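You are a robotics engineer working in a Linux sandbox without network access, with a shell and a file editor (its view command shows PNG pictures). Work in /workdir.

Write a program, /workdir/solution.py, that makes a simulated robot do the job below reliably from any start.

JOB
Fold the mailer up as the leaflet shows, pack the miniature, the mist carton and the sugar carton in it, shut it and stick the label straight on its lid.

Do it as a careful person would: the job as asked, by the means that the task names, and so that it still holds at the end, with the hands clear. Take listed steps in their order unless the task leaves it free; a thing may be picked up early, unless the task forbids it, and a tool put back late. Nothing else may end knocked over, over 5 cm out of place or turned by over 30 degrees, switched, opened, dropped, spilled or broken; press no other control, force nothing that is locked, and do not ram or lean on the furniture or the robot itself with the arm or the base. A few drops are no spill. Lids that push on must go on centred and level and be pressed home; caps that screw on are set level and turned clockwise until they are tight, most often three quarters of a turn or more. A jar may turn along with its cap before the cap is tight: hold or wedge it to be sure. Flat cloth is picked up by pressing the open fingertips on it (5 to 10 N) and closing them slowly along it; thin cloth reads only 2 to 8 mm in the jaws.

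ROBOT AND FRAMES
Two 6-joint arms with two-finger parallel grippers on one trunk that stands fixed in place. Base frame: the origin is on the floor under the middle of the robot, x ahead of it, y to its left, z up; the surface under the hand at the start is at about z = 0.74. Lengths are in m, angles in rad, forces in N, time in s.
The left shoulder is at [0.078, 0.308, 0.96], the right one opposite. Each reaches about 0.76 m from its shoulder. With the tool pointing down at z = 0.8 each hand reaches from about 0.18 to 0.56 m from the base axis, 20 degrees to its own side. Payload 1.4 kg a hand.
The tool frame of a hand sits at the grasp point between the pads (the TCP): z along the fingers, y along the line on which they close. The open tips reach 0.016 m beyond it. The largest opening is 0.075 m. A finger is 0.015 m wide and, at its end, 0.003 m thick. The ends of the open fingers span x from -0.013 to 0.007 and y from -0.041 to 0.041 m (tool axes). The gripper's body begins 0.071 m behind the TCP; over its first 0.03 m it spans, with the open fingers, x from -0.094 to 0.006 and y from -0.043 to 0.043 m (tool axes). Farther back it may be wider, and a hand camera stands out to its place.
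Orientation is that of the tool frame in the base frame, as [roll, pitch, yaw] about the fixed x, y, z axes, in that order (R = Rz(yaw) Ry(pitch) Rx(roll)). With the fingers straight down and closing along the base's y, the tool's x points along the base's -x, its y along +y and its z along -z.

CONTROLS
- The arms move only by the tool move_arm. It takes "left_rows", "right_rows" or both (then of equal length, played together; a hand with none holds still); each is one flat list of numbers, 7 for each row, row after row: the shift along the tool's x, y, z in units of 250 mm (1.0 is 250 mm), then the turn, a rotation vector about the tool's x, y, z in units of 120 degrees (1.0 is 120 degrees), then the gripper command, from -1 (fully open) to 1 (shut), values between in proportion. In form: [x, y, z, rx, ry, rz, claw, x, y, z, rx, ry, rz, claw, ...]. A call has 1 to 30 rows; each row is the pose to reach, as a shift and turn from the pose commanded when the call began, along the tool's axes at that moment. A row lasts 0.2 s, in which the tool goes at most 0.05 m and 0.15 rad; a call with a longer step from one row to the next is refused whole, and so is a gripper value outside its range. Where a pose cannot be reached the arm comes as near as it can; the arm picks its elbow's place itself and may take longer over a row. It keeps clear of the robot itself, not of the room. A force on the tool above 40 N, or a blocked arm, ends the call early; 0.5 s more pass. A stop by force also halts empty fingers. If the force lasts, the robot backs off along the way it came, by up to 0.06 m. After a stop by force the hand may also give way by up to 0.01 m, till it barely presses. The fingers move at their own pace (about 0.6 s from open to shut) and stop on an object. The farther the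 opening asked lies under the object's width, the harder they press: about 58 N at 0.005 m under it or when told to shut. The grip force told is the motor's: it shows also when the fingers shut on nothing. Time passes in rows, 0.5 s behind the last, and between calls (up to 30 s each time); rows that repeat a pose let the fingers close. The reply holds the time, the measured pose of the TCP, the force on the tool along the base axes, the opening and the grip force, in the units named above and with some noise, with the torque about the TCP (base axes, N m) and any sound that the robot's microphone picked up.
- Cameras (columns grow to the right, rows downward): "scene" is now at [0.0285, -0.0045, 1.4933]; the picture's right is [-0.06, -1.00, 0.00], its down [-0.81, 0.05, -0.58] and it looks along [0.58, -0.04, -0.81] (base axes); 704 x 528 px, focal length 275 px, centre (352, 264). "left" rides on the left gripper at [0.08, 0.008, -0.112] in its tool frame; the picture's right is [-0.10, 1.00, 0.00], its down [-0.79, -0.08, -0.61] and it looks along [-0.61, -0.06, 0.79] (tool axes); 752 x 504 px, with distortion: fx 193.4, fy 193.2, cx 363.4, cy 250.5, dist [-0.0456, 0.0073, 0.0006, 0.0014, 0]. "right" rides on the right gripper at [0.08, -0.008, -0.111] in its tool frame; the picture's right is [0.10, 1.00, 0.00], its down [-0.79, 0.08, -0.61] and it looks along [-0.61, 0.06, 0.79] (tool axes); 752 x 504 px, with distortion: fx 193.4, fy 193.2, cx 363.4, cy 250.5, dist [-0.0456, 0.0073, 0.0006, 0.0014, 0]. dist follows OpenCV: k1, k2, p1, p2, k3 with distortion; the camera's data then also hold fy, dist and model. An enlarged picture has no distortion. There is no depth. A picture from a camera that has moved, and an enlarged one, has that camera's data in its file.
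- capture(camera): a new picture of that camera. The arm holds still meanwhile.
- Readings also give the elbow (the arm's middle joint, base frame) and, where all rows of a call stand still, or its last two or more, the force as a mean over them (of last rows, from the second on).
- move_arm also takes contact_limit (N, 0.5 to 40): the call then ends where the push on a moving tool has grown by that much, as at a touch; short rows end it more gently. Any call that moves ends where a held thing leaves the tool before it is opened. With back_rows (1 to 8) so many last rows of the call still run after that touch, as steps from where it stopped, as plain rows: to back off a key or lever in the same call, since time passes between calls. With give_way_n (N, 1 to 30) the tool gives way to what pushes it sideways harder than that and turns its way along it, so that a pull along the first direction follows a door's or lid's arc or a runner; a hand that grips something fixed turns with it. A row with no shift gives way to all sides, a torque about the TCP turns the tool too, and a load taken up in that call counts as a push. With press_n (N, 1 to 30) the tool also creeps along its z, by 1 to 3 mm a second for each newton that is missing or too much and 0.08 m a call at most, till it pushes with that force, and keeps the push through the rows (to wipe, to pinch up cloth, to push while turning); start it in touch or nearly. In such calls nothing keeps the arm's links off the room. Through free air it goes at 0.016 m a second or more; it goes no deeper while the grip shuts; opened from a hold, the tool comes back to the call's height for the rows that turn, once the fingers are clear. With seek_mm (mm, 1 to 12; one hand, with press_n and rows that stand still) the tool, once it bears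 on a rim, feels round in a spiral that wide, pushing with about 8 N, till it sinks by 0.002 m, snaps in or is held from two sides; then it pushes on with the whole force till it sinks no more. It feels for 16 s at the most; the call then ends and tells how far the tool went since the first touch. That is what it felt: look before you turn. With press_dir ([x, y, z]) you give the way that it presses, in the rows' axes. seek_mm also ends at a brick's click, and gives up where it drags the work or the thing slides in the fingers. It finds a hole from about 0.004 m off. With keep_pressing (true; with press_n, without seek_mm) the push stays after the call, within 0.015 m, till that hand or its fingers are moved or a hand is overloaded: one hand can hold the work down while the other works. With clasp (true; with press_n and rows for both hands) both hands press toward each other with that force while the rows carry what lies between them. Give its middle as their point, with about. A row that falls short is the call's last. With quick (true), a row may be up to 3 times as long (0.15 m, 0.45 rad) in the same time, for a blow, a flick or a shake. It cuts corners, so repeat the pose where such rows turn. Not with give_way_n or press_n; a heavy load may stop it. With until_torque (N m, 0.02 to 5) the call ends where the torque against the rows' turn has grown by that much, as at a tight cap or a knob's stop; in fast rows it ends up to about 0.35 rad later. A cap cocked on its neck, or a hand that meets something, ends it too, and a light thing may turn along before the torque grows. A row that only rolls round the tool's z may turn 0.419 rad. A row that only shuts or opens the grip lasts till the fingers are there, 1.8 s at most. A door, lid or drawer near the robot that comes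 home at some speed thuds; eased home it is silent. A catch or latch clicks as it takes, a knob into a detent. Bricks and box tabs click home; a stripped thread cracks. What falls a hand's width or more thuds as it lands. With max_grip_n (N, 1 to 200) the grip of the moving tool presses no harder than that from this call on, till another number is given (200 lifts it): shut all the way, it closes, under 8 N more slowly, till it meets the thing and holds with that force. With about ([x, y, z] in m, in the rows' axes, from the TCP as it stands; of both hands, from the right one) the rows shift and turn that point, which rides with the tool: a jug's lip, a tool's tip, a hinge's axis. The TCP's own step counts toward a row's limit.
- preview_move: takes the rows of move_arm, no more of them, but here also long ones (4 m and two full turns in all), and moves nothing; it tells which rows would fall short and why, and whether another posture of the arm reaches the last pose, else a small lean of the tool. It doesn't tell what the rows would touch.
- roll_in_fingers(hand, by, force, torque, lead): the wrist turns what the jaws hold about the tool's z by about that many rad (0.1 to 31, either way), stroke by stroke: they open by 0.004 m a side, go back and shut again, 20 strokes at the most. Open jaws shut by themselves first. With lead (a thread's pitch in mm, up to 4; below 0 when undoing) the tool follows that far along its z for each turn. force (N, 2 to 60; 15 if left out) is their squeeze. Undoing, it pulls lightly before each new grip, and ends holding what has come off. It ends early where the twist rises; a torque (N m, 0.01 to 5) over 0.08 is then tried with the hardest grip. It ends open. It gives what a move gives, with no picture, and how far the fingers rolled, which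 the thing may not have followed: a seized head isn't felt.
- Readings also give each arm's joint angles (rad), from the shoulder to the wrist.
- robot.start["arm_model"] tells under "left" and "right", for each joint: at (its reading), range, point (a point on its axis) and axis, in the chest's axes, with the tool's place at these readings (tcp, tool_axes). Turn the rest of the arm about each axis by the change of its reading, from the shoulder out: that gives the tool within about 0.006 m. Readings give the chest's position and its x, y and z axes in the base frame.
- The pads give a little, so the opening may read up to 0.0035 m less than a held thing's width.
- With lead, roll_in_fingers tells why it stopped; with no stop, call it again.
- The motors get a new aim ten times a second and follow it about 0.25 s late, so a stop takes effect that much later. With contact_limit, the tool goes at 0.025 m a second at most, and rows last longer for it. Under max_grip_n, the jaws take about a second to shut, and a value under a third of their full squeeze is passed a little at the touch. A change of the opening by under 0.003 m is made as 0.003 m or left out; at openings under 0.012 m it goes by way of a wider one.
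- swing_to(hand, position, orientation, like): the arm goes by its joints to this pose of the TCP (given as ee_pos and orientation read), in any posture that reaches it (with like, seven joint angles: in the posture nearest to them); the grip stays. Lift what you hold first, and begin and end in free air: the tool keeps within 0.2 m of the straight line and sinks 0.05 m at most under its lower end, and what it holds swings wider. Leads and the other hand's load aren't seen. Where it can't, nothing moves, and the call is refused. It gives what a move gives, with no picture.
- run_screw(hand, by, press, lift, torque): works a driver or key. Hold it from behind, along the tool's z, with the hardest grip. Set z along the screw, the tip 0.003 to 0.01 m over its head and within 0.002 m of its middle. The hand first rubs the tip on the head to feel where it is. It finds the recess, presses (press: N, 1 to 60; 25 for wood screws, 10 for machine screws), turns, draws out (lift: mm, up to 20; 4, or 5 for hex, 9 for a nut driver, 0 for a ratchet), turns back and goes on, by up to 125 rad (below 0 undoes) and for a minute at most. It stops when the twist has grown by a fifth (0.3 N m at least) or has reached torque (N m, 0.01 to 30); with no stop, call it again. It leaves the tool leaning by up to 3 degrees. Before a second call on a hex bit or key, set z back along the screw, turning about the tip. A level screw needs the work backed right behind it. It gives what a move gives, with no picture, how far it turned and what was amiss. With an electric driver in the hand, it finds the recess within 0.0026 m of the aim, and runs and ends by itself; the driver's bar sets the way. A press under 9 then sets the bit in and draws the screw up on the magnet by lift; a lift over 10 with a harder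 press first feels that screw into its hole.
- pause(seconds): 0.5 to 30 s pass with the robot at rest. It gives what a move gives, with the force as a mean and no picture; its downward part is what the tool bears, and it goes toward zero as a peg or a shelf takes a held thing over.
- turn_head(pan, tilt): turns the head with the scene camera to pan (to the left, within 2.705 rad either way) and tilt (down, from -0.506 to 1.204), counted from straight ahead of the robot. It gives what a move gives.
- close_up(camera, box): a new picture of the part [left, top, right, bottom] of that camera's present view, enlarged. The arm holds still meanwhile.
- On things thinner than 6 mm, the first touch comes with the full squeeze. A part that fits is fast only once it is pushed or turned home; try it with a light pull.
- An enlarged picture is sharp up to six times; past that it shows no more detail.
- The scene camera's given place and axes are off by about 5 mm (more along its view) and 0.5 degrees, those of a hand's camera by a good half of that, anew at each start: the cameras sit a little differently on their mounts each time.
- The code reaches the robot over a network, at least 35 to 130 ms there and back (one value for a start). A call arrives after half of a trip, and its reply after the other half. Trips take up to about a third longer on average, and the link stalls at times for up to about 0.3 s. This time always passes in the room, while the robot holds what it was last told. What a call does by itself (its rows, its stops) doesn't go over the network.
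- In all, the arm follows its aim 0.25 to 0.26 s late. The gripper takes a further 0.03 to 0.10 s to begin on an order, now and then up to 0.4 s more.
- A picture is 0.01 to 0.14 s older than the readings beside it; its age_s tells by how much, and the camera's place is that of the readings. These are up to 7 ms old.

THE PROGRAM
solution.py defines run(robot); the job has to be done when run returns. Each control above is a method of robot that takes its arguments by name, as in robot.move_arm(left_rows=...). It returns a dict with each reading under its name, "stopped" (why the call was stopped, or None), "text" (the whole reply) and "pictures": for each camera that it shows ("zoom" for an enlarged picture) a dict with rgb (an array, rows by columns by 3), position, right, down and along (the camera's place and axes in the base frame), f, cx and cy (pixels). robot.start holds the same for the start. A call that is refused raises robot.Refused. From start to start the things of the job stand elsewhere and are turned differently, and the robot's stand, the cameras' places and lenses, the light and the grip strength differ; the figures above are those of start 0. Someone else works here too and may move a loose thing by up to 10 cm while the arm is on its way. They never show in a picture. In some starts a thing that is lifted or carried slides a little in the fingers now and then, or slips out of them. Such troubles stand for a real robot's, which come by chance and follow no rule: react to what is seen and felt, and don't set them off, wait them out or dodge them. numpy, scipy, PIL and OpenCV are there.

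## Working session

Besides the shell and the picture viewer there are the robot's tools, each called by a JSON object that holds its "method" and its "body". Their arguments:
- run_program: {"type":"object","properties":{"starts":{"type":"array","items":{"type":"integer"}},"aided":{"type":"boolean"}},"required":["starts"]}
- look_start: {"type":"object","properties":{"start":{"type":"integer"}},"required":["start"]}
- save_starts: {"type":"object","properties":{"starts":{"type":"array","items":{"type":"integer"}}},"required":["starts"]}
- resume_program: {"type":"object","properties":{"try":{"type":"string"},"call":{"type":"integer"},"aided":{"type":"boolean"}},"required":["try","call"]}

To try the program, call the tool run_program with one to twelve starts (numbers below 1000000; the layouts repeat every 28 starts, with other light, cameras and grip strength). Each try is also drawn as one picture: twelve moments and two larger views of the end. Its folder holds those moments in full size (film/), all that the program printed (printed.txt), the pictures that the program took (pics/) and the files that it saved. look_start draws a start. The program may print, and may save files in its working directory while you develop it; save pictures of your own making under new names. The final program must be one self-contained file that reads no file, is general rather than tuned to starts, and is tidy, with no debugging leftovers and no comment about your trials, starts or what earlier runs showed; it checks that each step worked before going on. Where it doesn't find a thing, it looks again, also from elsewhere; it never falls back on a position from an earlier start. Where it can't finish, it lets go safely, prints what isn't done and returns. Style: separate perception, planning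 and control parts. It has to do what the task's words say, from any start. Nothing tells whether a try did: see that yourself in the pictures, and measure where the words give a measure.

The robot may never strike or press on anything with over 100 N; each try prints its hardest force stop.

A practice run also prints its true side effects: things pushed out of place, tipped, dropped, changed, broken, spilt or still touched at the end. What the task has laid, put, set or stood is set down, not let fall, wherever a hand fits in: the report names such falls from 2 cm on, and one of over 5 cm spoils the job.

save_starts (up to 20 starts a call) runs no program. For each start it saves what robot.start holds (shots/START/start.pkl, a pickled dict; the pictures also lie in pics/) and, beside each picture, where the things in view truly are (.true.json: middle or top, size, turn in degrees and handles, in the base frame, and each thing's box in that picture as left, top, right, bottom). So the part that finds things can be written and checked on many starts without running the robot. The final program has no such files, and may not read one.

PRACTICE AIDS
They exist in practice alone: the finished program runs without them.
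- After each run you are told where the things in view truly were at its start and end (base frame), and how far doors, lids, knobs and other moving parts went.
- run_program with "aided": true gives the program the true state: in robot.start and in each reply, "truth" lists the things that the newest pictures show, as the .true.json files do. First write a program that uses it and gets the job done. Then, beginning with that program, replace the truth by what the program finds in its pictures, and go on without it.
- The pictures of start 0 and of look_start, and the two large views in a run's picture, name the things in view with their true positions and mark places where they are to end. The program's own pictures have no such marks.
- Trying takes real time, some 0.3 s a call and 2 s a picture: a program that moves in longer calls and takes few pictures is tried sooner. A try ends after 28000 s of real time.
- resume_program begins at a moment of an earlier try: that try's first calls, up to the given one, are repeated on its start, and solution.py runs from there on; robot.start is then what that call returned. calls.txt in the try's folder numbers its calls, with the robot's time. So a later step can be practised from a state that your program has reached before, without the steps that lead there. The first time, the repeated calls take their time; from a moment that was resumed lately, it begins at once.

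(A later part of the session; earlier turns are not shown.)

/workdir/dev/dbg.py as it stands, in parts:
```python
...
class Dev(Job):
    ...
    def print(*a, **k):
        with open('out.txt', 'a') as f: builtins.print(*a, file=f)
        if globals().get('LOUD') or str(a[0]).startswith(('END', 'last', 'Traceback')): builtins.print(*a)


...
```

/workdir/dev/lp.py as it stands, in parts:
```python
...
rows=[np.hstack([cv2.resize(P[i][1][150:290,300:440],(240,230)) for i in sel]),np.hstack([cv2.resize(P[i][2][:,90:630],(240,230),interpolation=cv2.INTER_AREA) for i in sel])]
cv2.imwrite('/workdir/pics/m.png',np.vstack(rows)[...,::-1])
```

{"method": "run_program", "body": {"starts": [20,21,22,23,24,25,26,27,338,343,351,355]}}

```text
start 20: the program ran to its end; ended at 1281 s after 1119 calls; force stops 0; side effects: none; picture: runs/102_start20/film.png
truly, at the start (base frame, m): mailer middle [0.503, -0.191, 0.741], turned 142.0 degrees; miniature middle [0.365, 0.171, 0.75], turned 4.0 degrees; mailer inside top [0.501, -0.194, 0.743], turned 142.0 degrees; mist carton middle [0.551, 0.236, 0.748], turned 65.0 degrees; sugar carton middle [0.545, 0.107, 0.748], turned -154.0 degrees; label middle [0.446, -0.566, 0.815], turned -66.0 degrees; mailer right lid wing middle [0.322, -0.249, 0.741], turned to 0.0 degrees (shut 90.0, open 0.0); mailer right back ear middle [0.368, -0.184, 0.741], turned to 0.0 degrees (shut 90.0, open 0.0); mailer lid middle [0.405, -0.315, 0.741], turned to -0.0 degrees (shut 90.0, open 0.0); mailer tuck flap middle [0.359, -0.374, 0.741], turned to -0.0 degrees (shut 90.0, open 0.0); mailer back wall middle [0.454, -0.254, 0.741], turned to -0.0 degrees (shut 90.0, open 0.0); mailer right outer wall middle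 [0.404, -0.112, 0.741], turned to -0.0 degrees (shut 90.0, open 0.0); mailer right wall top middle [0.375, -0.089, 0.741], turned to -0.0 degrees (shut 90.0, open 0.0); mailer right inner wall middle [0.347, -0.067, 0.741], turned to -0.0 degrees (shut 90.0, open 0.0); mailer left lid wing middle [0.489, -0.38, 0.741], turned to 0.0 degrees (shut 90.0, open 0.0); mailer right front ear middle [0.466, -0.061, 0.741], turned to -0.0 degrees (shut 90.0, open 0.0)
truly, at the end (base frame, m): mailer middle [0.398, 0.012, 0.741], turned -71.0 degrees; sugar carton middle [0.391, 0.017, 0.788], turned 108.0 degrees; label middle [0.405, 0.012, 0.809], turned -71.0 degrees; label feeder middle [0.492, -0.545, 0.777], turned -66.0 degrees
truly, parts that move: mailer right lid wing turns from 90 (shut) to 0 (open) degrees: 0 at the start, 0 to 172 on the way, 100.4 at the end; mailer right back ear turns from 90 (shut) to 0 (open) degrees: 0 at the start, 0 to 166.1 on the way, 89.4 at the end; mailer lid turns from 90 (shut) to 0 (open) degrees: -0 at the start, -44.9 to 91.5 on the way, 91.5 at the end; mailer tuck flap turns from 90 (shut) to 0 (open) degrees: -0 at the start, -3.3 to 114.8 on the way, 88.1 at the end; mailer back wall turns from 90 (shut) to 0 (open) degrees: -0 at the start, -0 to 91.2 on the way, 91.1 at the end; mailer right outer wall turns from 90 (shut) to 0 (open) degrees: -0 at the start, -0.3 to 90.3 on the way, 89.6 at the end; mailer right wall top turns from 90 (shut) to 0 (open) degrees: -0 at the start, -0.1 to 99.3 on the way, 82.1 at the end; mailer right inner wall turns from 90 (shut) to 0 (open) degrees: -0 at the start, -0 to 110 on the way, 97.3 at the end
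shutting the lid: the flap does not go in

start 21: the program ran to its end; ended at 1265 s after 1101 calls; force stops 0; side effects: none; picture: runs/102_start21/film.png
truly, at the start (base frame, m): mailer middle [0.403, -0.153, 0.741], turned -60.0 degrees; miniature middle [0.58, 0.169, 0.75], turned 65.0 degrees; mailer inside top [0.406, -0.151, 0.743], turned -60.0 degrees; mist carton middle [0.336, 0.347, 0.748], turned -31.0 degrees; sugar carton middle [0.396, 0.16, 0.748], turned 84.0 degrees; label middle [0.357, -0.459, 0.815], turned -84.0 degrees; mailer front wall middle [0.334, -0.194, 0.741], turned to 0.0 degrees (shut 90.0, open 0.0); mailer right front ear middle [0.391, -0.288, 0.741], turned to -0.0 degrees (shut 90.0, open 0.0); mailer left front ear middle [0.28, -0.098, 0.741], turned to -0.0 degrees (shut 90.0, open 0.0); mailer right outer wall middle [0.467, -0.263, 0.741], turned to -0.0 degrees (shut 90.0, open 0.0); mailer left outer wall middle [0.339, -0.044, 0.741], turned to -0.0 degrees (shut 90.0, open 0.0); mailer back wall middle [0.472, -0.113, 0.741], turned to -0.0 degrees (shut 90.0, open 0.0); mailer right wall top middle [0.486, -0.295, 0.741], turned to -0.0 degrees (shut 90.0, open 0.0); mailer right back ear middle [0.526, -0.209, 0.741], turned to 0.0 degrees (shut 90.0, open 0.0); mailer left wall top middle [0.32, -0.012, 0.741], turned to -0.0 degrees (shut 90.0, open 0.0); mailer right inner wall middle [0.504, -0.326, 0.741], turned to -0.0 degrees (shut 90.0, open 0.0)
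truly, at the end (base frame, m): mailer middle [0.404, -0.118, 0.741], turned -70.0 degrees; sugar carton middle [0.416, -0.111, 0.788], turned -68.0 degrees; label middle [0.406, -0.118, 0.808], turned -70.0 degrees; label feeder middle [0.406, -0.454, 0.777], turned -84.0 degrees; mailer right wall top middle [0.435, -0.203, 0.809], turned to 81.7 degrees (shut 90.0, open 0.0); mailer right outer wall middle [0.436, -0.206, 0.775], turned to 89.6 degrees (shut 90.0, open 0.0); mailer right inner wall middle [0.433, -0.199, 0.777], turned to 97.6 degrees (shut 90.0, open 0.0); mailer right lid wing middle [0.433, -0.191, 0.782], turned to 97.4 degrees (shut 90.0, open 0.0); mailer front wall middle [0.36, -0.134, 0.775], turned to 89.2 degrees (shut 90.0, open 0.0)
truly, parts that move: mailer front wall turns from 90 (shut) to 0 (open) degrees: 0 at the start, 0 to 148 on the way, 89.2 at the end; mailer right front ear turns from 90 (shut) to 0 (open) degrees: -0 at the start, -32.1 to 156.7 on the way, 89.4 at the end; mailer left front ear turns from 90 (shut) to 0 (open) degrees: -0 at the start, -32.1 to 154.9 on the way, 89.4 at the end; mailer right outer wall turns from 90 (shut) to 0 (open) degrees: -0 at the start, -0 to 90.3 on the way, 89.6 at the end; mailer left outer wall turns from 90 (shut) to 0 (open) degrees: -0 at the start, -5.7 to 90.4 on the way, 89.6 at the end; mailer back wall turns from 90 (shut) to 0 (open) degrees: -0 at the start, -0 to 91.1 on the way, 91.1 at the end; mailer right wall top turns from 90 (shut) to 0 (open) degrees: -0 at the start, -0.1 to 99.2 on the way, 81.7 at the end; mailer right back ear turns from 90 (shut) to 0 (open) degrees: 0 at the start, 0 to 162.2 on the way, 89.4 at the end
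making room: the mailer does not stay in its place
making room: the mailer does not stay in its place

start 22: the program ran to its end; ended at 1257 s after 1089 calls; force stops 0; side effects: none; picture: runs/102_start22/film.png
truly, at the start (base frame, m): mailer middle [0.437, -0.163, 0.741], turned -76.0 degrees; miniature middle [0.339, 0.227, 0.75], turned 163.0 degrees; mailer inside top [0.441, -0.162, 0.743], turned -76.0 degrees; mist carton middle [0.511, 0.036, 0.748], turned 111.0 degrees; sugar carton middle [0.532, 0.173, 0.748], turned 24.0 degrees; label middle [0.307, -0.52, 0.815], turned -123.0 degrees; mailer front wall middle [0.36, -0.182, 0.741], turned to 0.0 degrees (shut 90.0, open 0.0); mailer right front ear middle [0.387, -0.288, 0.741], turned to -0.0 degrees (shut 90.0, open 0.0); mailer left front ear middle [0.335, -0.074, 0.741], turned to -0.0 degrees (shut 90.0, open 0.0); mailer right outer wall middle [0.467, -0.286, 0.741], turned to -0.0 degrees (shut 90.0, open 0.0); mailer right wall top middle [0.476, -0.322, 0.741], turned to -0.0 degrees (shut 90.0, open 0.0); mailer left outer wall middle [0.407, -0.039, 0.741], turned to -0.0 degrees (shut 90.0, open 0.0); mailer right inner wall middle [0.485, -0.357, 0.741], turned to -0.0 degrees (shut 90.0, open 0.0); mailer back wall middle [0.515, -0.144, 0.741], turned to -0.0 degrees (shut 90.0, open 0.0); mailer right back ear middle [0.539, -0.251, 0.741], turned to 0.0 degrees (shut 90.0, open 0.0); mailer left wall top middle [0.398, -0.004, 0.741], turned to -0.0 degrees (shut 90.0, open 0.0)
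truly, at the end (base frame, m): mailer middle [0.423, -0.046, 0.741], turned -76.0 degrees; sugar carton middle [0.421, -0.041, 0.788], turned 103.0 degrees; label middle [0.425, -0.049, 0.808], turned -76.0 degrees; label feeder middle [0.348, -0.547, 0.777], turned -123.0 degrees
truly, parts that move: mailer front wall turns from 90 (shut) to 0 (open) degrees: 0 at the start, 0 to 148.4 on the way, 89.2 at the end; mailer right front ear turns from 90 (shut) to 0 (open) degrees: -0 at the start, -33.7 to 152.7 on the way, 89.4 at the end; mailer left front ear turns from 90 (shut) to 0 (open) degrees: -0 at the start, -33.8 to 153 on the way, 89.4 at the end; mailer right outer wall turns from 90 (shut) to 0 (open) degrees: -0 at the start, -0 to 90.3 on the way, 89.6 at the end; mailer right wall top turns from 90 (shut) to 0 (open) degrees: -0 at the start, -0.1 to 99.1 on the way, 81.8 at the end; mailer left outer wall turns from 90 (shut) to 0 (open) degrees: -0 at the start, -6.1 to 90.4 on the way, 89.6 at the end; mailer right inner wall turns from 90 (shut) to 0 (open) degrees: -0 at the start, -0 to 110.3 on the way, 97.5 at the end; mailer back wall turns from 90 (shut) to 0 (open) degrees: -0 at the start, -0 to 91.2 on the way, 91.1 at the end

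start 23: the program ran to its end; ended at 1494 s after 1236 calls; force stops 0; side effects: none; picture: runs/102_start23/film.png
truly, at the start (base frame, m): mailer middle [0.36, -0.046, 0.741], turned -98.0 degrees; miniature middle [0.4, 0.307, 0.75], turned -68.0 degrees; mailer inside top [0.364, -0.046, 0.743], turned -98.0 degrees; mist carton middle [0.364, 0.457, 0.748], turned 11.0 degrees; sugar carton middle [0.491, 0.185, 0.748], turned -62.0 degrees; label middle [0.39, -0.324, 0.815], turned -81.0 degrees; mailer front wall middle [0.281, -0.034, 0.741], turned to 0.0 degrees (shut 90.0, open 0.0); mailer right front ear middle [0.267, -0.143, 0.741], turned to -0.0 degrees (shut 90.0, open 0.0); mailer right outer wall middle [0.342, -0.171, 0.741], turned to -0.0 degrees (shut 90.0, open 0.0); mailer left inner wall middle [0.389, 0.152, 0.741], turned to -0.0 degrees (shut 90.0, open 0.0); mailer right wall top middle [0.336, -0.208, 0.741], turned to -0.0 degrees (shut 90.0, open 0.0); mailer left wall top middle [0.384, 0.117, 0.741], turned to -0.0 degrees (shut 90.0, open 0.0); mailer back wall middle [0.439, -0.057, 0.741], turned to -0.0 degrees (shut 90.0, open 0.0); mailer right back ear middle [0.422, -0.166, 0.741], turned to 0.0 degrees (shut 90.0, open 0.0); mailer left front ear middle [0.298, 0.075, 0.741], turned to -0.0 degrees (shut 90.0, open 0.0); mailer right inner wall middle [0.331, -0.243, 0.741], turned to -0.0 degrees (shut 90.0, open 0.0)
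truly, at the end (base frame, m): sugar carton middle [0.42, -0.012, 0.788], turned -84.0 degrees; label middle [0.424, -0.011, 0.808], turned -83.0 degrees; label feeder middle [0.439, -0.316, 0.777], turned -81.0 degrees
truly, parts that move: mailer front wall turns from 90 (shut) to 0 (open) degrees: 0 at the start, 0 to 146.2 on the way, 89.2 at the end; mailer right front ear turns from 90 (shut) to 0 (open) degrees: -0 at the start, -27 to 155.7 on the way, 89.4 at the end; mailer right outer wall turns from 90 (shut) to 0 (open) degrees: -0 at the start, -0.2 to 90.3 on the way, 89.6 at the end; mailer left inner wall turns from 90 (shut) to 0 (open) degrees: -0 at the start, -0 to 109.9 on the way, 84.7 at the end; mailer right wall top turns from 90 (shut) to 0 (open) degrees: -0 at the start, -0.6 to 99.2 on the way, 81.7 at the end; mailer left wall top turns from 90 (shut) to 0 (open) degrees: -0 at the start, -0.2 to 98.5 on the way, 94.7 at the end; mailer back wall turns from 90 (shut) to 0 (open) degrees: -0 at the start, -0.1 to 91.2 on the way, 91.1 at the end; mailer right back ear turns from 90 (shut) to 0 (open) degrees: 0 at the start, 0 to 163.5 on the way, 89.4 at the end

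start 24: the program ran to its end; ended at 1193 s after 1013 calls; force stops 0; side effects: none; picture: runs/102_start24/film.png
truly, at the start (base frame, m): mailer middle [0.397, -0.151, 0.741], turned -113.0 degrees; miniature middle [0.305, 0.299, 0.75], turned 16.0 degrees; mailer inside top [0.401, -0.152, 0.743], turned -113.0 degrees; mist carton middle [0.548, 0.113, 0.748], turned -59.0 degrees; sugar carton middle [0.451, 0.133, 0.748], turned -117.0 degrees; label middle [0.435, -0.46, 0.815], turned -57.0 degrees; mailer left front ear middle [0.367, -0.019, 0.741], turned to -0.0 degrees (shut 90.0, open 0.0); mailer left inner wall middle [0.474, 0.034, 0.741], turned to -0.0 degrees (shut 90.0, open 0.0); mailer left wall top middle [0.46, 0.001, 0.741], turned to -0.0 degrees (shut 90.0, open 0.0); mailer front wall middle [0.324, -0.12, 0.741], turned to 0.0 degrees (shut 90.0, open 0.0); mailer left outer wall middle [0.446, -0.033, 0.741], turned to -0.0 degrees (shut 90.0, open 0.0); mailer right front ear middle [0.282, -0.222, 0.741], turned to -0.0 degrees (shut 90.0, open 0.0); mailer right outer wall middle [0.348, -0.268, 0.741], turned to -0.0 degrees (shut 90.0, open 0.0); mailer right wall top middle [0.334, -0.302, 0.741], turned to -0.0 degrees (shut 90.0, open 0.0); mailer back wall middle [0.471, -0.181, 0.741], turned to -0.0 degrees (shut 90.0, open 0.0); mailer right back ear middle [0.427, -0.282, 0.741], turned to 0.0 degrees (shut 90.0, open 0.0)
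truly, at the end (base frame, m): mailer middle [0.399, 0.016, 0.741], turned -72.0 degrees; sugar carton middle [0.398, 0.023, 0.788], turned -71.0 degrees; label middle [0.401, 0.016, 0.808], turned -73.0 degrees; label feeder middle [0.477, -0.433, 0.777], turned -57.0 degrees
truly, parts that move: mailer left front ear turns from 90 (shut) to 0 (open) degrees: -0 at the start, -29.8 to 153.9 on the way, 89.4 at the end; mailer left inner wall turns from 90 (shut) to 0 (open) degrees: -0 at the start, -0 to 110.3 on the way, 84.7 at the end; mailer left wall top turns from 90 (shut) to 0 (open) degrees: -0 at the start, -0.1 to 98.2 on the way, 94.7 at the end; mailer front wall turns from 90 (shut) to 0 (open) degrees: 0 at the start, 0 to 147.6 on the way, 89.2 at the end; mailer left outer wall turns from 90 (shut) to 0 (open) degrees: -0 at the start, -5.7 to 90.4 on the way, 89.6 at the end; mailer right front ear turns from 90 (shut) to 0 (open) degrees: -0 at the start, -29.7 to 152.6 on the way, 89.4 at the end; mailer right outer wall turns from 90 (shut) to 0 (open) degrees: -0 at the start, -0 to 90.3 on the way, 89.6 at the end; mailer right wall top turns from 90 (shut) to 0 (open) degrees: -0 at the start, -0.1 to 99.3 on the way, 81.8 at the end

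start 25: the program ran to its end; ended at 1312 s after 1075 calls; force stops 0; side effects: none; picture: runs/102_start25/film.png
truly, at the start (base frame, m): mailer middle [0.448, 0.048, 0.741], turned -37.0 degrees; miniature middle [0.331, 0.373, 0.75], turned 97.0 degrees; mailer inside top [0.45, 0.051, 0.743], turned -37.0 degrees; mist carton middle [0.606, 0.375, 0.748], turned 53.0 degrees; sugar carton middle [0.516, 0.405, 0.748], turned 73.0 degrees; label middle [0.345, -0.246, 0.815], turned -105.0 degrees; mailer left front ear middle [0.312, 0.052, 0.741], turned to -0.0 degrees (shut 90.0, open 0.0); mailer front wall middle [0.4, -0.016, 0.741], turned to -0.0 degrees (shut 90.0, open 0.0); mailer left outer wall middle [0.346, 0.124, 0.741], turned to -0.0 degrees (shut 90.0, open 0.0); mailer left wall top middle [0.317, 0.146, 0.741], turned to -0.0 degrees (shut 90.0, open 0.0); mailer left inner wall middle [0.288, 0.168, 0.741], turned to -0.0 degrees (shut 90.0, open 0.0); mailer right front ear middle [0.489, -0.081, 0.741], turned to -0.0 degrees (shut 90.0, open 0.0); mailer left back ear middle [0.407, 0.177, 0.741], turned to 0.0 degrees (shut 90.0, open 0.0); label feeder middle [0.393, -0.259, 0.777], turned -105.0 degrees; mailer back wall middle [0.496, 0.112, 0.741], turned to -0.0 degrees (shut 90.0, open 0.0); mailer right outer wall middle [0.549, -0.028, 0.741], turned to -0.0 degrees (shut 90.0, open 0.0)
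truly, at the end (base frame, m): sugar carton middle [0.414, -0.009, 0.788], turned -86.0 degrees; label middle [0.421, -0.015, 0.808], turned -85.0 degrees; label feeder middle [0.393, -0.259, 0.777], turned -105.0 degrees
truly, parts that move: mailer left front ear turns from 90 (shut) to 0 (open) degrees: -0 at the start, -27.9 to 154.9 on the way, 89.4 at the end; mailer front wall turns from 90 (shut) to 0 (open) degrees: -0 at the start, -0 to 147.1 on the way, 89.2 at the end; mailer left outer wall turns from 90 (shut) to 0 (open) degrees: -0 at the start, -2.3 to 90.4 on the way, 89.6 at the end; mailer left wall top turns from 90 (shut) to 0 (open) degrees: -0 at the start, -0.2 to 98.8 on the way, 94.2 at the end; mailer left inner wall turns from 90 (shut) to 0 (open) degrees: -0 at the start, -0 to 110.3 on the way, 85.2 at the end; mailer right front ear turns from 90 (shut) to 0 (open) degrees: -0 at the start, -27.9 to 153.8 on the way, 89.4 at the end; mailer left back ear turns from 90 (shut) to 0 (open) degrees: 0 at the start, 0 to 160.1 on the way, 89.4 at the end; mailer back wall turns from 90 (shut) to 0 (open) degrees: -0 at the start, -0.5 to 91.2 on the way, 91.1 at the end
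the back and left walls: the right hand cannot reach [ 0.485 -0.066  0.815]

start 26: the program ran to its end; ended at 1253 s after 981 calls; force stops 0; side effects: none; picture: runs/102_start26/film.png
truly, at the start (base frame, m): mailer middle [0.449, 0.1, 0.741], turned -110.0 degrees; miniature middle [0.361, 0.442, 0.75], turned 50.0 degrees; mailer inside top [0.453, 0.099, 0.743], turned -110.0 degrees; mist carton middle [0.5, 0.425, 0.748], turned -10.0 degrees; sugar carton middle [0.602, 0.246, 0.748], turned -165.0 degrees; label middle [0.449, -0.3, 0.815], turned -56.0 degrees; mailer right front ear middle [0.337, 0.024, 0.741], turned to -0.0 degrees (shut 90.0, open 0.0); mailer left front ear middle [0.414, 0.231, 0.741], turned to -0.0 degrees (shut 90.0, open 0.0); mailer right wall top middle [0.392, -0.054, 0.741], turned to -0.0 degrees (shut 90.0, open 0.0); mailer right inner wall middle [0.379, -0.087, 0.741], turned to -0.0 degrees (shut 90.0, open 0.0); mailer front wall middle [0.374, 0.128, 0.741], turned to 0.0 degrees (shut 90.0, open 0.0); mailer right outer wall middle [0.404, -0.019, 0.741], turned to -0.0 degrees (shut 90.0, open 0.0); mailer left outer wall middle [0.493, 0.219, 0.741], turned to -0.0 degrees (shut 90.0, open 0.0); mailer left wall top middle [0.506, 0.254, 0.741], turned to -0.0 degrees (shut 90.0, open 0.0); mailer right back ear middle [0.484, -0.031, 0.741], turned to 0.0 degrees (shut 90.0, open 0.0); mailer left inner wall middle [0.519, 0.287, 0.741], turned to -0.0 degrees (shut 90.0, open 0.0)
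truly, at the end (base frame, m): mailer middle [0.392, 0.035, 0.741], turned -76.0 degrees; mailer inside top [0.396, 0.036, 0.743], turned -76.0 degrees; sugar carton middle [0.391, 0.04, 0.788], turned 105.0 degrees; label middle [0.392, 0.033, 0.808], turned -73.0 degrees; label feeder middle [0.491, -0.272, 0.777], turned -56.0 degrees
truly, parts that move: mailer right front ear turns from 90 (shut) to 0 (open) degrees: -0 at the start, -32.5 to 152.8 on the way, 89.4 at the end; mailer left front ear turns from 90 (shut) to 0 (open) degrees: -0 at the start, -32.5 to 156.5 on the way, 89.4 at the end; mailer right wall top turns from 90 (shut) to 0 (open) degrees: -0 at the start, -0.1 to 99.3 on the way, 81.4 at the end; mailer right inner wall turns from 90 (shut) to 0 (open) degrees: -0 at the start, -0 to 110.3 on the way, 98 at the end; mailer front wall turns from 90 (shut) to 0 (open) degrees: 0 at the start, 0 to 148.1 on the way, 89.2 at the end; mailer right outer wall turns from 90 (shut) to 0 (open) degrees: -0 at the start, -0.2 to 90.3 on the way, 89.6 at the end; mailer left outer wall turns from 90 (shut) to 0 (open) degrees: -0 at the start, -1.8 to 90.4 on the way, 89.6 at the end; mailer left wall top turns from 90 (shut) to 0 (open) degrees: -0 at the start, -0.2 to 98.1 on the way, 94.8 at the end

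start 27: the program ran to its end; ended at 1220 s after 1008 calls; force stops 0; side effects: none; picture: runs/102_start27/film.png
truly, at the start (base frame, m): mailer middle [0.427, -0.114, 0.741], turned -104.0 degrees; miniature middle [0.327, 0.269, 0.75], turned -128.0 degrees; mailer inside top [0.431, -0.115, 0.743], turned -104.0 degrees; mist carton middle [0.432, 0.29, 0.748], turned -85.0 degrees; sugar carton middle [0.517, 0.219, 0.748], turned -116.0 degrees; label middle [0.526, -0.419, 0.815], turned -114.0 degrees; mailer right front ear middle [0.324, -0.202, 0.741], turned to -0.0 degrees (shut 90.0, open 0.0); mailer front wall middle [0.349, -0.095, 0.741], turned to 0.0 degrees (shut 90.0, open 0.0); mailer right outer wall middle [0.396, -0.237, 0.741], turned to -0.0 degrees (shut 90.0, open 0.0); mailer left front ear middle [0.377, 0.012, 0.741], turned to -0.0 degrees (shut 90.0, open 0.0); mailer right wall top middle [0.387, -0.273, 0.741], turned to -0.0 degrees (shut 90.0, open 0.0); mailer right inner wall middle [0.378, -0.308, 0.741], turned to -0.0 degrees (shut 90.0, open 0.0); mailer left inner wall middle [0.475, 0.08, 0.741], turned to -0.0 degrees (shut 90.0, open 0.0); mailer left wall top middle [0.466, 0.045, 0.741], turned to -0.0 degrees (shut 90.0, open 0.0); mailer left outer wall middle [0.457, 0.009, 0.741], turned to -0.0 degrees (shut 90.0, open 0.0); mailer right back ear middle [0.476, -0.24, 0.741], turned to 0.0 degrees (shut 90.0, open 0.0)
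truly, at the end (base frame, m): sugar carton middle [0.4, -0.022, 0.788], turned -88.0 degrees; label middle [0.404, -0.023, 0.808], turned -85.0 degrees; label feeder middle [0.571, -0.439, 0.777], turned -114.0 degrees
truly, parts that move: mailer right front ear turns from 90 (shut) to 0 (open) degrees: -0 at the start, -27.9 to 154.4 on the way, 89.4 at the end; mailer front wall turns from 90 (shut) to 0 (open) degrees: 0 at the start, 0 to 147.1 on the way, 89.2 at the end; mailer right outer wall turns from 90 (shut) to 0 (open) degrees: -0 at the start, -0 to 90 on the way, 89.6 at the end; mailer left front ear turns from 90 (shut) to 0 (open) degrees: -0 at the start, -27.9 to 147.6 on the way, 89.4 at the end; mailer right wall top turns from 90 (shut) to 0 (open) degrees: -0 at the start, -0.1 to 98.3 on the way, 82.5 at the end; mailer right inner wall turns from 90 (shut) to 0 (open) degrees: -0 at the start, -0 to 110.3 on the way, 96.9 at the end; mailer left inner wall turns from 90 (shut) to 0 (open) degrees: -0 at the start, -0 to 110 on the way, 84.8 at the end; mailer left wall top turns from 90 (shut) to 0 (open) degrees: -0 at the start, -0.2 to 98.7 on the way, 94.6 at the end
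making room: the carton has slipped out of the fingers

start 338: the program ran to its end; ended at 1168 s after 995 calls; force stops 0; side effects: none; picture: runs/102_start338/film.png
truly, at the start (base frame, m): mailer middle [0.399, -0.023, 0.741], turned -119.0 degrees; miniature middle [0.423, 0.415, 0.75], turned -161.0 degrees; mailer inside top [0.402, -0.025, 0.743], turned -119.0 degrees; mist carton middle [0.423, 0.266, 0.748], turned -130.0 degrees; sugar carton middle [0.566, 0.301, 0.748], turned -48.0 degrees; label middle [0.473, -0.344, 0.815], turned -83.0 degrees; label feeder middle [0.523, -0.339, 0.777], turned -83.0 degrees; mailer right inner wall middle [0.3, -0.197, 0.741], turned to -0.0 degrees (shut 90.0, open 0.0); mailer right wall top middle [0.318, -0.166, 0.741], turned to -0.0 degrees (shut 90.0, open 0.0); mailer right back ear middle [0.413, -0.158, 0.741], turned to 0.0 degrees (shut 90.0, open 0.0); mailer right outer wall middle [0.336, -0.134, 0.741], turned to -0.0 degrees (shut 90.0, open 0.0); mailer right lid wing middle [0.483, -0.193, 0.741], turned to 0.0 degrees (shut 90.0, open 0.0); mailer right front ear middle [0.276, -0.081, 0.741], turned to -0.0 degrees (shut 90.0, open 0.0)
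truly, at the end (base frame, m): mailer middle [0.42, -0.031, 0.741], turned -85.0 degrees; sugar carton middle [0.418, -0.029, 0.788], turned -87.0 degrees; label middle [0.424, -0.034, 0.808], turned -85.0 degrees; label feeder middle [0.523, -0.338, 0.777], turned -83.0 degrees
truly, parts that move: mailer right inner wall turns from 90 (shut) to 0 (open) degrees: -0 at the start, -0 to 99.4 on the way, 97.1 at the end; mailer right wall top turns from 90 (shut) to 0 (open) degrees: -0 at the start, -0.1 to 98.3 on the way, 82.2 at the end; mailer right back ear turns from 90 (shut) to 0 (open) degrees: 0 at the start, 0 to 160 on the way, 89.4 at the end; mailer right outer wall turns from 90 (shut) to 0 (open) degrees: -0 at the start, -0.1 to 89.7 on the way, 89.6 at the end; mailer right lid wing turns from 90 (shut) to 0 (open) degrees: 0 at the start, 0 to 172 on the way, 100.6 at the end; mailer right front ear turns from 90 (shut) to 0 (open) degrees: -0 at the start, -27.4 to 157.6 on the way, 89.4 at the end; mailer left front ear turns from 90 (shut) to 0 (open) degrees: -0 at the start, -27.5 to 152.6 on the way, 89.4 at the end; mailer front wall turns from 90 (shut) to 0 (open) degrees: 0 at the start, 0 to 146.3 on the way, 89.2 at the end

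start 343: the program ran to its end; ended at 1224 s after 1045 calls; force stops 1, the hardest at 40 N; side effects: none; picture: runs/102_start343/film.png
truly, at the start (base frame, m): mailer middle [0.372, -0.094, 0.742], turned -81.0 degrees; miniature middle [0.467, 0.265, 0.75], turned 126.0 degrees; mailer inside top [0.376, -0.094, 0.743], turned -81.0 degrees; mist carton middle [0.535, 0.118, 0.748], turned -36.0 degrees; sugar carton middle [0.367, 0.403, 0.748], turned -176.0 degrees; label middle [0.418, -0.403, 0.815], turned -61.0 degrees; mailer front wall middle [0.294, -0.106, 0.742], turned to -0.0 degrees (shut 90.0, open 0.0); mailer right front ear middle [0.312, -0.215, 0.742], turned to -0.0 degrees (shut 90.0, open 0.0); mailer right outer wall middle [0.392, -0.22, 0.742], turned to 0.1 degrees (shut 90.0, open 0.0); mailer left front ear middle [0.278, 0.003, 0.742], turned to 0.0 degrees (shut 90.0, open 0.0); mailer right wall top middle [0.397, -0.256, 0.742], turned to -0.0 degrees (shut 90.0, open 0.0); mailer back wall middle [0.452, -0.082, 0.741], turned to 0.0 degrees (shut 90.0, open 0.0); mailer right back ear middle [0.467, -0.192, 0.741], turned to 0.0 degrees (shut 90.0, open 0.0); mailer left outer wall middle [0.353, 0.031, 0.742], turned to 0.0 degrees (shut 90.0, open 0.0); mailer right inner wall middle [0.403, -0.292, 0.742], turned to -0.0 degrees (shut 90.0, open 0.0); mailer left back ear middle [0.433, 0.026, 0.742], turned to 0.0 degrees (shut 90.0, open 0.0)
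truly, at the end (base frame, m): mailer middle [0.387, -0.003, 0.741], turned -76.0 degrees; mailer inside top [0.391, -0.002, 0.743], turned -76.0 degrees; sugar carton middle [0.384, -0.006, 0.788], turned 104.0 degrees; label middle [0.392, -0.007, 0.808], turned -78.0 degrees; label feeder middle [0.462, -0.379, 0.777], turned -61.0 degrees
truly, parts that move: mailer front wall turns from 90 (shut) to 0 (open) degrees: -0 at the start, -0 to 148.4 on the way, 89.2 at the end; mailer right front ear turns from 90 (shut) to 0 (open) degrees: -0 at the start, -33.7 to 155.8 on the way, 89.4 at the end; mailer right outer wall turns from 90 (shut) to 0 (open) degrees: 0.1 at the start, -0 to 90.1 on the way, 89.6 at the end; mailer left front ear turns from 90 (shut) to 0 (open) degrees: 0 at the start, -33.8 to 155.3 on the way, 89.4 at the end; mailer right wall top turns from 90 (shut) to 0 (open) degrees: -0 at the start, -0.1 to 98.9 on the way, 82.6 at the end; mailer back wall turns from 90 (shut) to 0 (open) degrees: 0 at the start, -0.1 to 91.2 on the way, 91.1 at the end; mailer right back ear turns from 90 (shut) to 0 (open) degrees: 0 at the start, 0 to 168.5 on the way, 89.4 at the end; mailer left outer wall turns from 90 (shut) to 0 (open) degrees: 0 at the start, -5.2 to 90.4 on the way, 89.6 at the end
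the front wall: a move was stopped (stopped in row 2 (right hand): the force on the tool passed its limit at 40 N (the readings are from after the stop); the commanded pose is now the measured one)

start 351: the program ran to its end; ended at 1105 s after 915 calls; force stops 0; side effects: none; picture: runs/102_start351/film.png
truly, at the start (base frame, m): mailer middle [0.467, -0.038, 0.741], turned -80.0 degrees; miniature middle [0.458, 0.294, 0.75], turned -175.0 degrees; mailer inside top [0.471, -0.037, 0.743], turned -80.0 degrees; mist carton middle [0.582, 0.298, 0.748], turned 65.0 degrees; sugar carton middle [0.638, 0.41, 0.748], turned -8.0 degrees; label middle [0.384, -0.379, 0.815], turned -93.0 degrees; label feeder middle [0.434, -0.382, 0.777], turned -93.0 degrees; mailer right inner wall middle [0.502, -0.235, 0.741], turned to -0.0 degrees (shut 90.0, open 0.0); mailer right front ear middle [0.409, -0.16, 0.741], turned to -0.0 degrees (shut 90.0, open 0.0); mailer right wall top middle [0.495, -0.199, 0.741], turned to -0.0 degrees (shut 90.0, open 0.0); mailer right outer wall middle [0.489, -0.163, 0.741], turned to -0.0 degrees (shut 90.0, open 0.0)
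truly, at the end (base frame, m): sugar carton middle [0.405, -0.005, 0.788], turned -88.0 degrees; label middle [0.41, -0.012, 0.808], turned -87.0 degrees; label feeder middle [0.434, -0.382, 0.777], turned -93.0 degrees
truly, parts that move: mailer right inner wall turns from 90 (shut) to 0 (open) degrees: -0 at the start, -0 to 110.2 on the way, 97.8 at the end; mailer right front ear turns from 90 (shut) to 0 (open) degrees: -0 at the start, -27.9 to 153.3 on the way, 89.4 at the end; mailer right wall top turns from 90 (shut) to 0 (open) degrees: -0 at the start, -0.1 to 99.2 on the way, 81.5 at the end; mailer right outer wall turns from 90 (shut) to 0 (open) degrees: -0 at the start, -0 to 90.3 on the way, 89.6 at the end; mailer left front ear turns from 90 (shut) to 0 (open) degrees: -0 at the start, -27.9 to 154.1 on the way, 89.4 at the end; mailer left outer wall turns from 90 (shut) to 0 (open) degrees: -0 at the start, -6.5 to 90.4 on the way, 89.6 at the end; mailer front wall turns from 90 (shut) to 0 (open) degrees: 0 at the start, 0 to 146.5 on the way, 89.2 at the end; mailer left wall top turns from 90 (shut) to 0 (open) degrees: -0 at the start, -0.1 to 98.8 on the way, 94.7 at the end

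start 355: the program ran to its end; ended at 1224 s after 1035 calls; force stops 0; side effects: none; picture: runs/102_start355/film.png
truly, at the start (base frame, m): mailer middle [0.452, -0.044, 0.741], turned -133.0 degrees; miniature middle [0.367, 0.164, 0.75], turned 99.0 degrees; mailer inside top [0.455, -0.047, 0.743], turned -133.0 degrees; mist carton middle [0.422, 0.283, 0.748], turned -138.0 degrees; sugar carton middle [0.488, 0.193, 0.748], turned -178.0 degrees; label middle [0.437, -0.493, 0.815], turned -76.0 degrees; mailer right wall top middle [0.34, -0.165, 0.741], turned to -0.0 degrees (shut 90.0, open 0.0); mailer right inner wall middle [0.316, -0.191, 0.741], turned to -0.0 degrees (shut 90.0, open 0.0); mailer right outer wall middle [0.365, -0.138, 0.741], turned to -0.0 degrees (shut 90.0, open 0.0); mailer right front ear middle [0.319, -0.072, 0.741], turned to -0.0 degrees (shut 90.0, open 0.0); mailer right back ear middle [0.434, -0.179, 0.741], turned to 0.0 degrees (shut 90.0, open 0.0); mailer front wall middle [0.393, 0.01, 0.741], turned to -0.0 degrees (shut 90.0, open 0.0); mailer left front ear middle [0.469, 0.09, 0.741], turned to -0.0 degrees (shut 90.0, open 0.0); mailer back wall middle [0.51, -0.099, 0.741], turned to -0.0 degrees (shut 90.0, open 0.0); mailer right lid wing middle [0.495, -0.229, 0.741], turned to 0.0 degrees (shut 90.0, open 0.0); mailer lid middle [0.568, -0.152, 0.741], turned to -0.0 degrees (shut 90.0, open 0.0)
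truly, at the end (base frame, m): mailer middle [0.427, -0.03, 0.741], turned -82.0 degrees; sugar carton middle [0.423, -0.027, 0.788], turned -82.0 degrees; label middle [0.427, -0.027, 0.808], turned -82.0 degrees; label feeder middle [0.485, -0.481, 0.777], turned -76.0 degrees
truly, parts that move: mailer right wall top turns from 90 (shut) to 0 (open) degrees: -0 at the start, -0.1 to 99.1 on the way, 81 at the end; mailer right inner wall turns from 90 (shut) to 0 (open) degrees: -0 at the start, -0 to 110.3 on the way, 98.3 at the end; mailer right outer wall turns from 90 (shut) to 0 (open) degrees: -0 at the start, -0 to 90.3 on the way, 89.7 at the end; mailer right front ear turns from 90 (shut) to 0 (open) degrees: -0 at the start, -27.9 to 155.2 on the way, 89.4 at the end; mailer right back ear turns from 90 (shut) to 0 (open) degrees: 0 at the start, 0 to 162.7 on the way, 89.4 at the end; mailer front wall turns from 90 (shut) to 0 (open) degrees: -0 at the start, -0 to 146.8 on the way, 89.2 at the end; mailer left front ear turns from 90 (shut) to 0 (open) degrees: -0 at the start, -27.9 to 154.5 on the way, 89.4 at the end; mailer back wall turns from 90 (shut) to 0 (open) degrees: -0 at the start, -0 to 91.2 on the way, 91.1 at the end
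```

```bash
cd /workdir && cmp solution.py dev/sol_102.py && ls runs/102_start20 runs/102_start20/film && python3 - <<'E'
import cv2,glob,numpy as np
ims=[]
for s in (20,21,22,23,24,25,26,27,338,343,351,355):
    fs=sorted(glob.glob(f'/workdir/runs/102_start{s}/pics/*_zoom.png'),key=lambda f:int(f.split('/')[-1].split('_')[0]))
    im=cv2.imread(fs[-1]); print(s,fs[-1].split('/')[-1],im.shape,end=' | ')
    im=cv2.resize(im[150:420,180:540],None,fx=1.1,fy=1.1,interpolation=cv2.INTER_CUBIC); cv2.putText(im,str(s),(4,16),0,0.6,(0,0,255),2); ims.append(im)
cv2.imwrite('/workdir/pics/m.png',np.vstack([np.hstack(ims[i:i+4]) for i in (0,4,8)]))
E
```

```text
runs/102_start20:
calls.txt
film
film.png
pics
printed.txt
solution.py

runs/102_start20/film:
00_0s.png
01_37s.png
02_88s.png
03_129s.png
04_194s.png
05_306s.png
06_420s.png
07_657s.png
08_769s.png
09_899s.png
10_1110s.png
11_1281s.png
20 1178_zoom.png (528, 704, 3) | 21 1160_zoom.png (528, 704, 3) | 22 1146_zoom.png (528, 704, 3) | 23 1298_zoom.png (528, 704, 3) | 24 1070_zoom.png (528, 704, 3) | 25 1133_zoom.png (528, 704, 3) | 26 1039_zoom.png (528, 704, 3) | 27 1066_zoom.png (528, 704, 3) | 338 1053_zoom.png (528, 704, 3) | 343 1102_zoom.png (528, 704, 3) | 351 971_zoom.png (528, 704, 3) | 355 1094_zoom.png (528, 704, 3) | 
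```

View /workdir/pics/m.png

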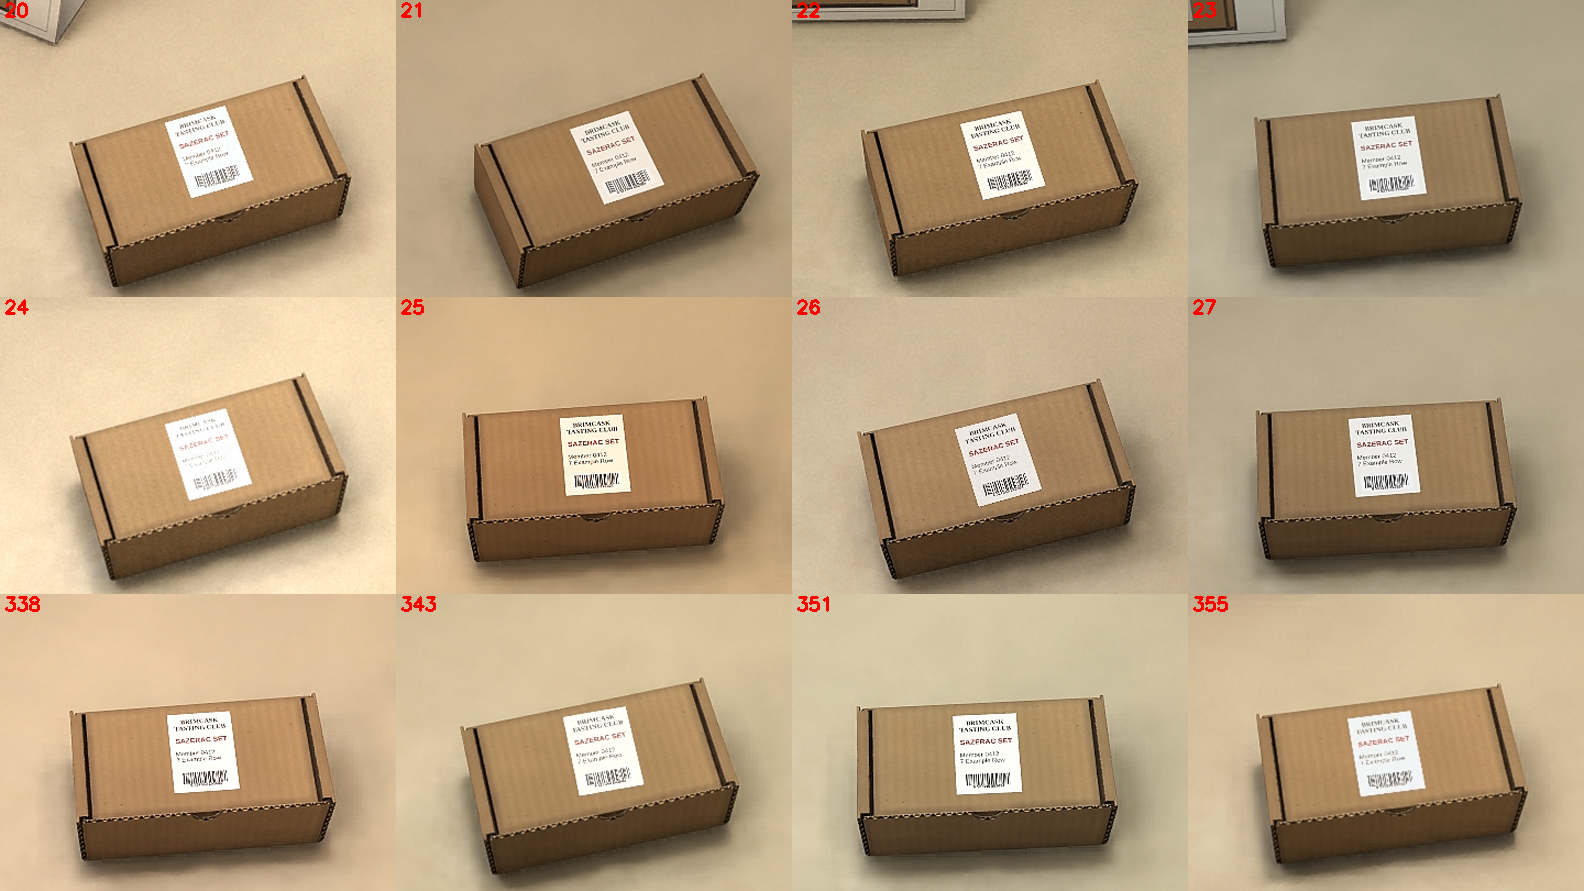

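```bash
cd /workdir && cat src/14_mailer.py; python3 - <<'E'
import cv2,glob,numpy as np
fs=sorted(glob.glob('/workdir/runs/102_start21/pics/*_zoom.png'),key=lambda f:int(f.split('/')[-1].split('_')[0]))
print(len(fs))
ims=[]
for f in fs:
    im=cv2.resize(cv2.imread(f),(132,99),interpolation=cv2.INTER_AREA); cv2.putText(im,f.split('/')[-1].split('_')[0],(2,11),0,0.4,(0,0,255),1); ims.append(im)
while len(ims)%12: ims.append(0*ims[0])
cv2.imwrite('/workdir/pics/m.png',np.vstack([np.hstack(ims[i:i+12]) for i in range(0,len(ims),12)]))
E
```

```text
def cut_edges(name):
    """Points on a panel's edges that are no creases, and the outward normals there."""
    points, normals = along_outline(PANELS[name][3][:, :2], 0.003)
    points[:, 2] = CARD / 2
    normals *= np.sign(np.sum((points - points.mean(0)) * normals))
    cut = np.ones(len(points), bool)
    for other, (parent, crease, way, _) in list(PANELS.items())[1:]:
        if name in (other, parent):
            cut &= np.abs((points - crease) @ way) > 0.001
    return points[cut], normals[cut]


CUT_EDGES = {name: cut_edges(name) for name in PANELS}
SLABS = {name: np.vstack([panel[3] + side * CARD / 2 * UP for side in (-1, 1)]) for name, panel in PANELS.items()}
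BORDERS = {name: ConvexHull(panel[3][:, :2]).equations for name, panel in PANELS.items()}


def unhidden(box, points, eye):
    """Which points no panel hides from the eye."""
    free = np.ones(len(points), bool)
    for name, border in BORDERS.items():
        back = Frame(-CARD / 2 * UP) @ box.place(name).inverse()
        near, far = back(points), back(eye)
        through = near + (far - near) * (near[:, 2] / (near[:, 2] - far[2] + 1e-12))[:, None]
        free &= (near[:, 2] * np.sign(far[2]) > -0.001) | ((through[:, :2] @ border[:, :2].T + border[:, 2]).max(1) > 0)
    return free


class Evidence:
    """What a picture tells of the mailer: its colour against the table's, and the rough lines of its cut edges."""

    def __init__(self, view, table, arms):
        def grown(mask, size):
            return cv2.dilate(np.float32(mask), np.ones((size, size)))

        brown = view.red + view.yellow
        card = np.clip((brown - np.clip(0.55 * grown(brown, 7), 0.11, 0.19)) / 0.05, -1, 1)
        foreign = (brown < -0.07) | (brown > 0.7) | (np.abs(view.red - view.yellow) > 0.15) | ((view.light < 55) & (brown < 0.18))
        foreign = cv2.morphologyEx(np.uint8(foreign), cv2.MORPH_OPEN, np.ones((5, 5)))
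        clear = grown(foreign, 7) + grown(view.covered(*arms), 9) == 0
        ground = view.cast(np.dstack(np.meshgrid(*(np.arange(2, n, 4) for n in view.size))), TABLE)
        top = (np.minimum(table.inside(ground) - 0.004, table.clearance(ground) + 0.01) > 0).reshape(-1, len(range(2, card.shape[1], 4)))
        top = cv2.resize(np.uint8(top), card.shape[::-1], interpolation=cv2.INTER_NEAREST)
        disc = cv2.getStructuringElement(cv2.MORPH_ELLIPSE, (7, 7))
        rough = np.log(cv2.morphologyEx(view.light, cv2.MORPH_CLOSE, disc) / cv2.morphologyEx(view.light, cv2.MORPH_OPEN, disc))
        self.view, self.card = view, np.float32(np.minimum(card, top) * clear)
        self.lines = cv2.GaussianBlur(np.clip(rough / 0.25 - 0.25, 0, 1.2) * clear * grown(card > 0, 3), (0, 0), 1.2)

    def cover(self, box):
        return self.view.covered(*(box.place(name)(slab) for name, slab in SLABS.items()))

    def edges(self, box):
        return np.vstack([box.place(name)(points) for name, (points, _) in CUT_EDGES.items()])

    def shown(self, box):
        """How well the camera sees each point of the cut edges."""
        points = self.edges(box)
        normals = np.vstack([normals @ box.place(name).R.T for name, (_, normals) in CUT_EDGES.items()])
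        rays = self.view.frame.p - points
        return np.maximum(np.sum(rays * normals, 1) / np.linalg.norm(rays, axis=1), 0) * unhidden(box, points, self.view.frame.p)

    def score(self, box, shown=None):
        lines = self.view.sample(self.lines, self.view.project(self.edges(box)))
        return self.card[self.cover(box)].sum() + 30 * lines @ (self.shown(box) if shown is None else shown)

    def mismatch(self, box):
        """The share of the evidence that speaks against the mailer being like this."""
        sign = np.where(self.cover(box), -1, 1)
        return np.sum(sign * self.card > 0.5) / max(np.sum(self.card > 0.5), 1)


def fit_mailer(evidence, box, creases, coarsest):
    """Shift and turn the mailer and fold these creases, by ever smaller steps, till it agrees best with the picture."""
    def varied(x):
        return Mailer(box.frame @ Frame(mm(*x[:2], 0), rz(x[2])), {**box.angles, **{c: box.angles[c] + a for c, a in zip(creases, x[3:])}})

    def score(x):
        return evidence.score(varied(x), shown) - 3 * np.abs(x[3:]).sum()

    x = np.zeros(3 + len(creases))
    for size in coarsest / 2. ** np.arange(np.log2(coarsest) + 2):
        moves = list(np.diag([size, size, size / 3] + [size] * len(creases))[:3 if size > 4 else None])
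        shown = evidence.shown(varied(x))
        best, idle = score(x), 0
        for move in cycle(moves + [-move for move in moves]):
            trial = score(x + move)
            x, best, idle = (x + move, trial, 0) if trial > best else (x, best, idle + 1)
            if idle == 2 * len(moves):
                break
    return varied(x)


def search_mailer(evidence, box):
    """The mailer's place, if it has been moved a long way."""
    shifts = range(-120, 121, 40)
    guesses = [Mailer(box.frame @ Frame(mm(x, y, 0), rz(turn)), box.angles) for x, y, turn in product(shifts, shifts, range(-48, 49, 16))]
    guesses.sort(key=lambda guess: -evidence.card[evidence.cover(guess)].sum())
    return max((fit_mailer(evidence, guess, [], 16) for guess in [box] + guesses[:4]), key=evidence.score)


def see_mailer(evidence, box, doubts):
    """The mailer as the picture shows it, starting from what is expected. The creases in doubt may be at any angle."""
    def scanned(guess):
        for _ in range(min(len(doubts), 2)):
            for crease in doubts:
                angles = range(-45, 70, 3) if crease == 'lid' else range(-6, 130, 3)
                guess = max((guess.folded(**{crease: angle}) for angle in [guess.angles[crease], *angles]), key=evidence.score)
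            guess = fit_mailer(evidence, guess, sorted({*guess.loose, *doubts}), 8)
        return guess

    fit = fit_mailer(evidence, box, box.loose, 32)
    return max(scanned(fit), scanned(box), key=evidence.score) if doubts else fit


def lid_is_down(view, box):
    """Whether the mailer's top is plain card all over."""
    light = view.sample(view.light, view.project(box.frame(lattice(mm(-70, -34, 69), mm(70, 36, 69), 0.002))))
    return np.mean(np.abs(np.log(light / np.median(light))) > 0.22) < 0.01


def lies_in(view, box, name):
    """Whether a carton's colour shows inside the open mailer."""
    patches = cv2.morphologyEx(np.uint8(colour_mask(view, name)), cv2.MORPH_OPEN, np.ones((5, 5)))
    return patches[view.covered(Block(box.frame, mm(170, 88, 68)).corners)].mean() > 0.045


def label_offset(view, expected):
    """How the label lies in the frame where it is expected; None if it is not there."""
    view.frame = expected.inverse() @ view.frame
    block = find_block(view, 'label', [LABEL], 0., lambda middle: np.linalg.norm(middle) < 0.04)
    return block and Frame(block.frame.p, rz(wrap(block.frame.yaw, 180)))
88
```

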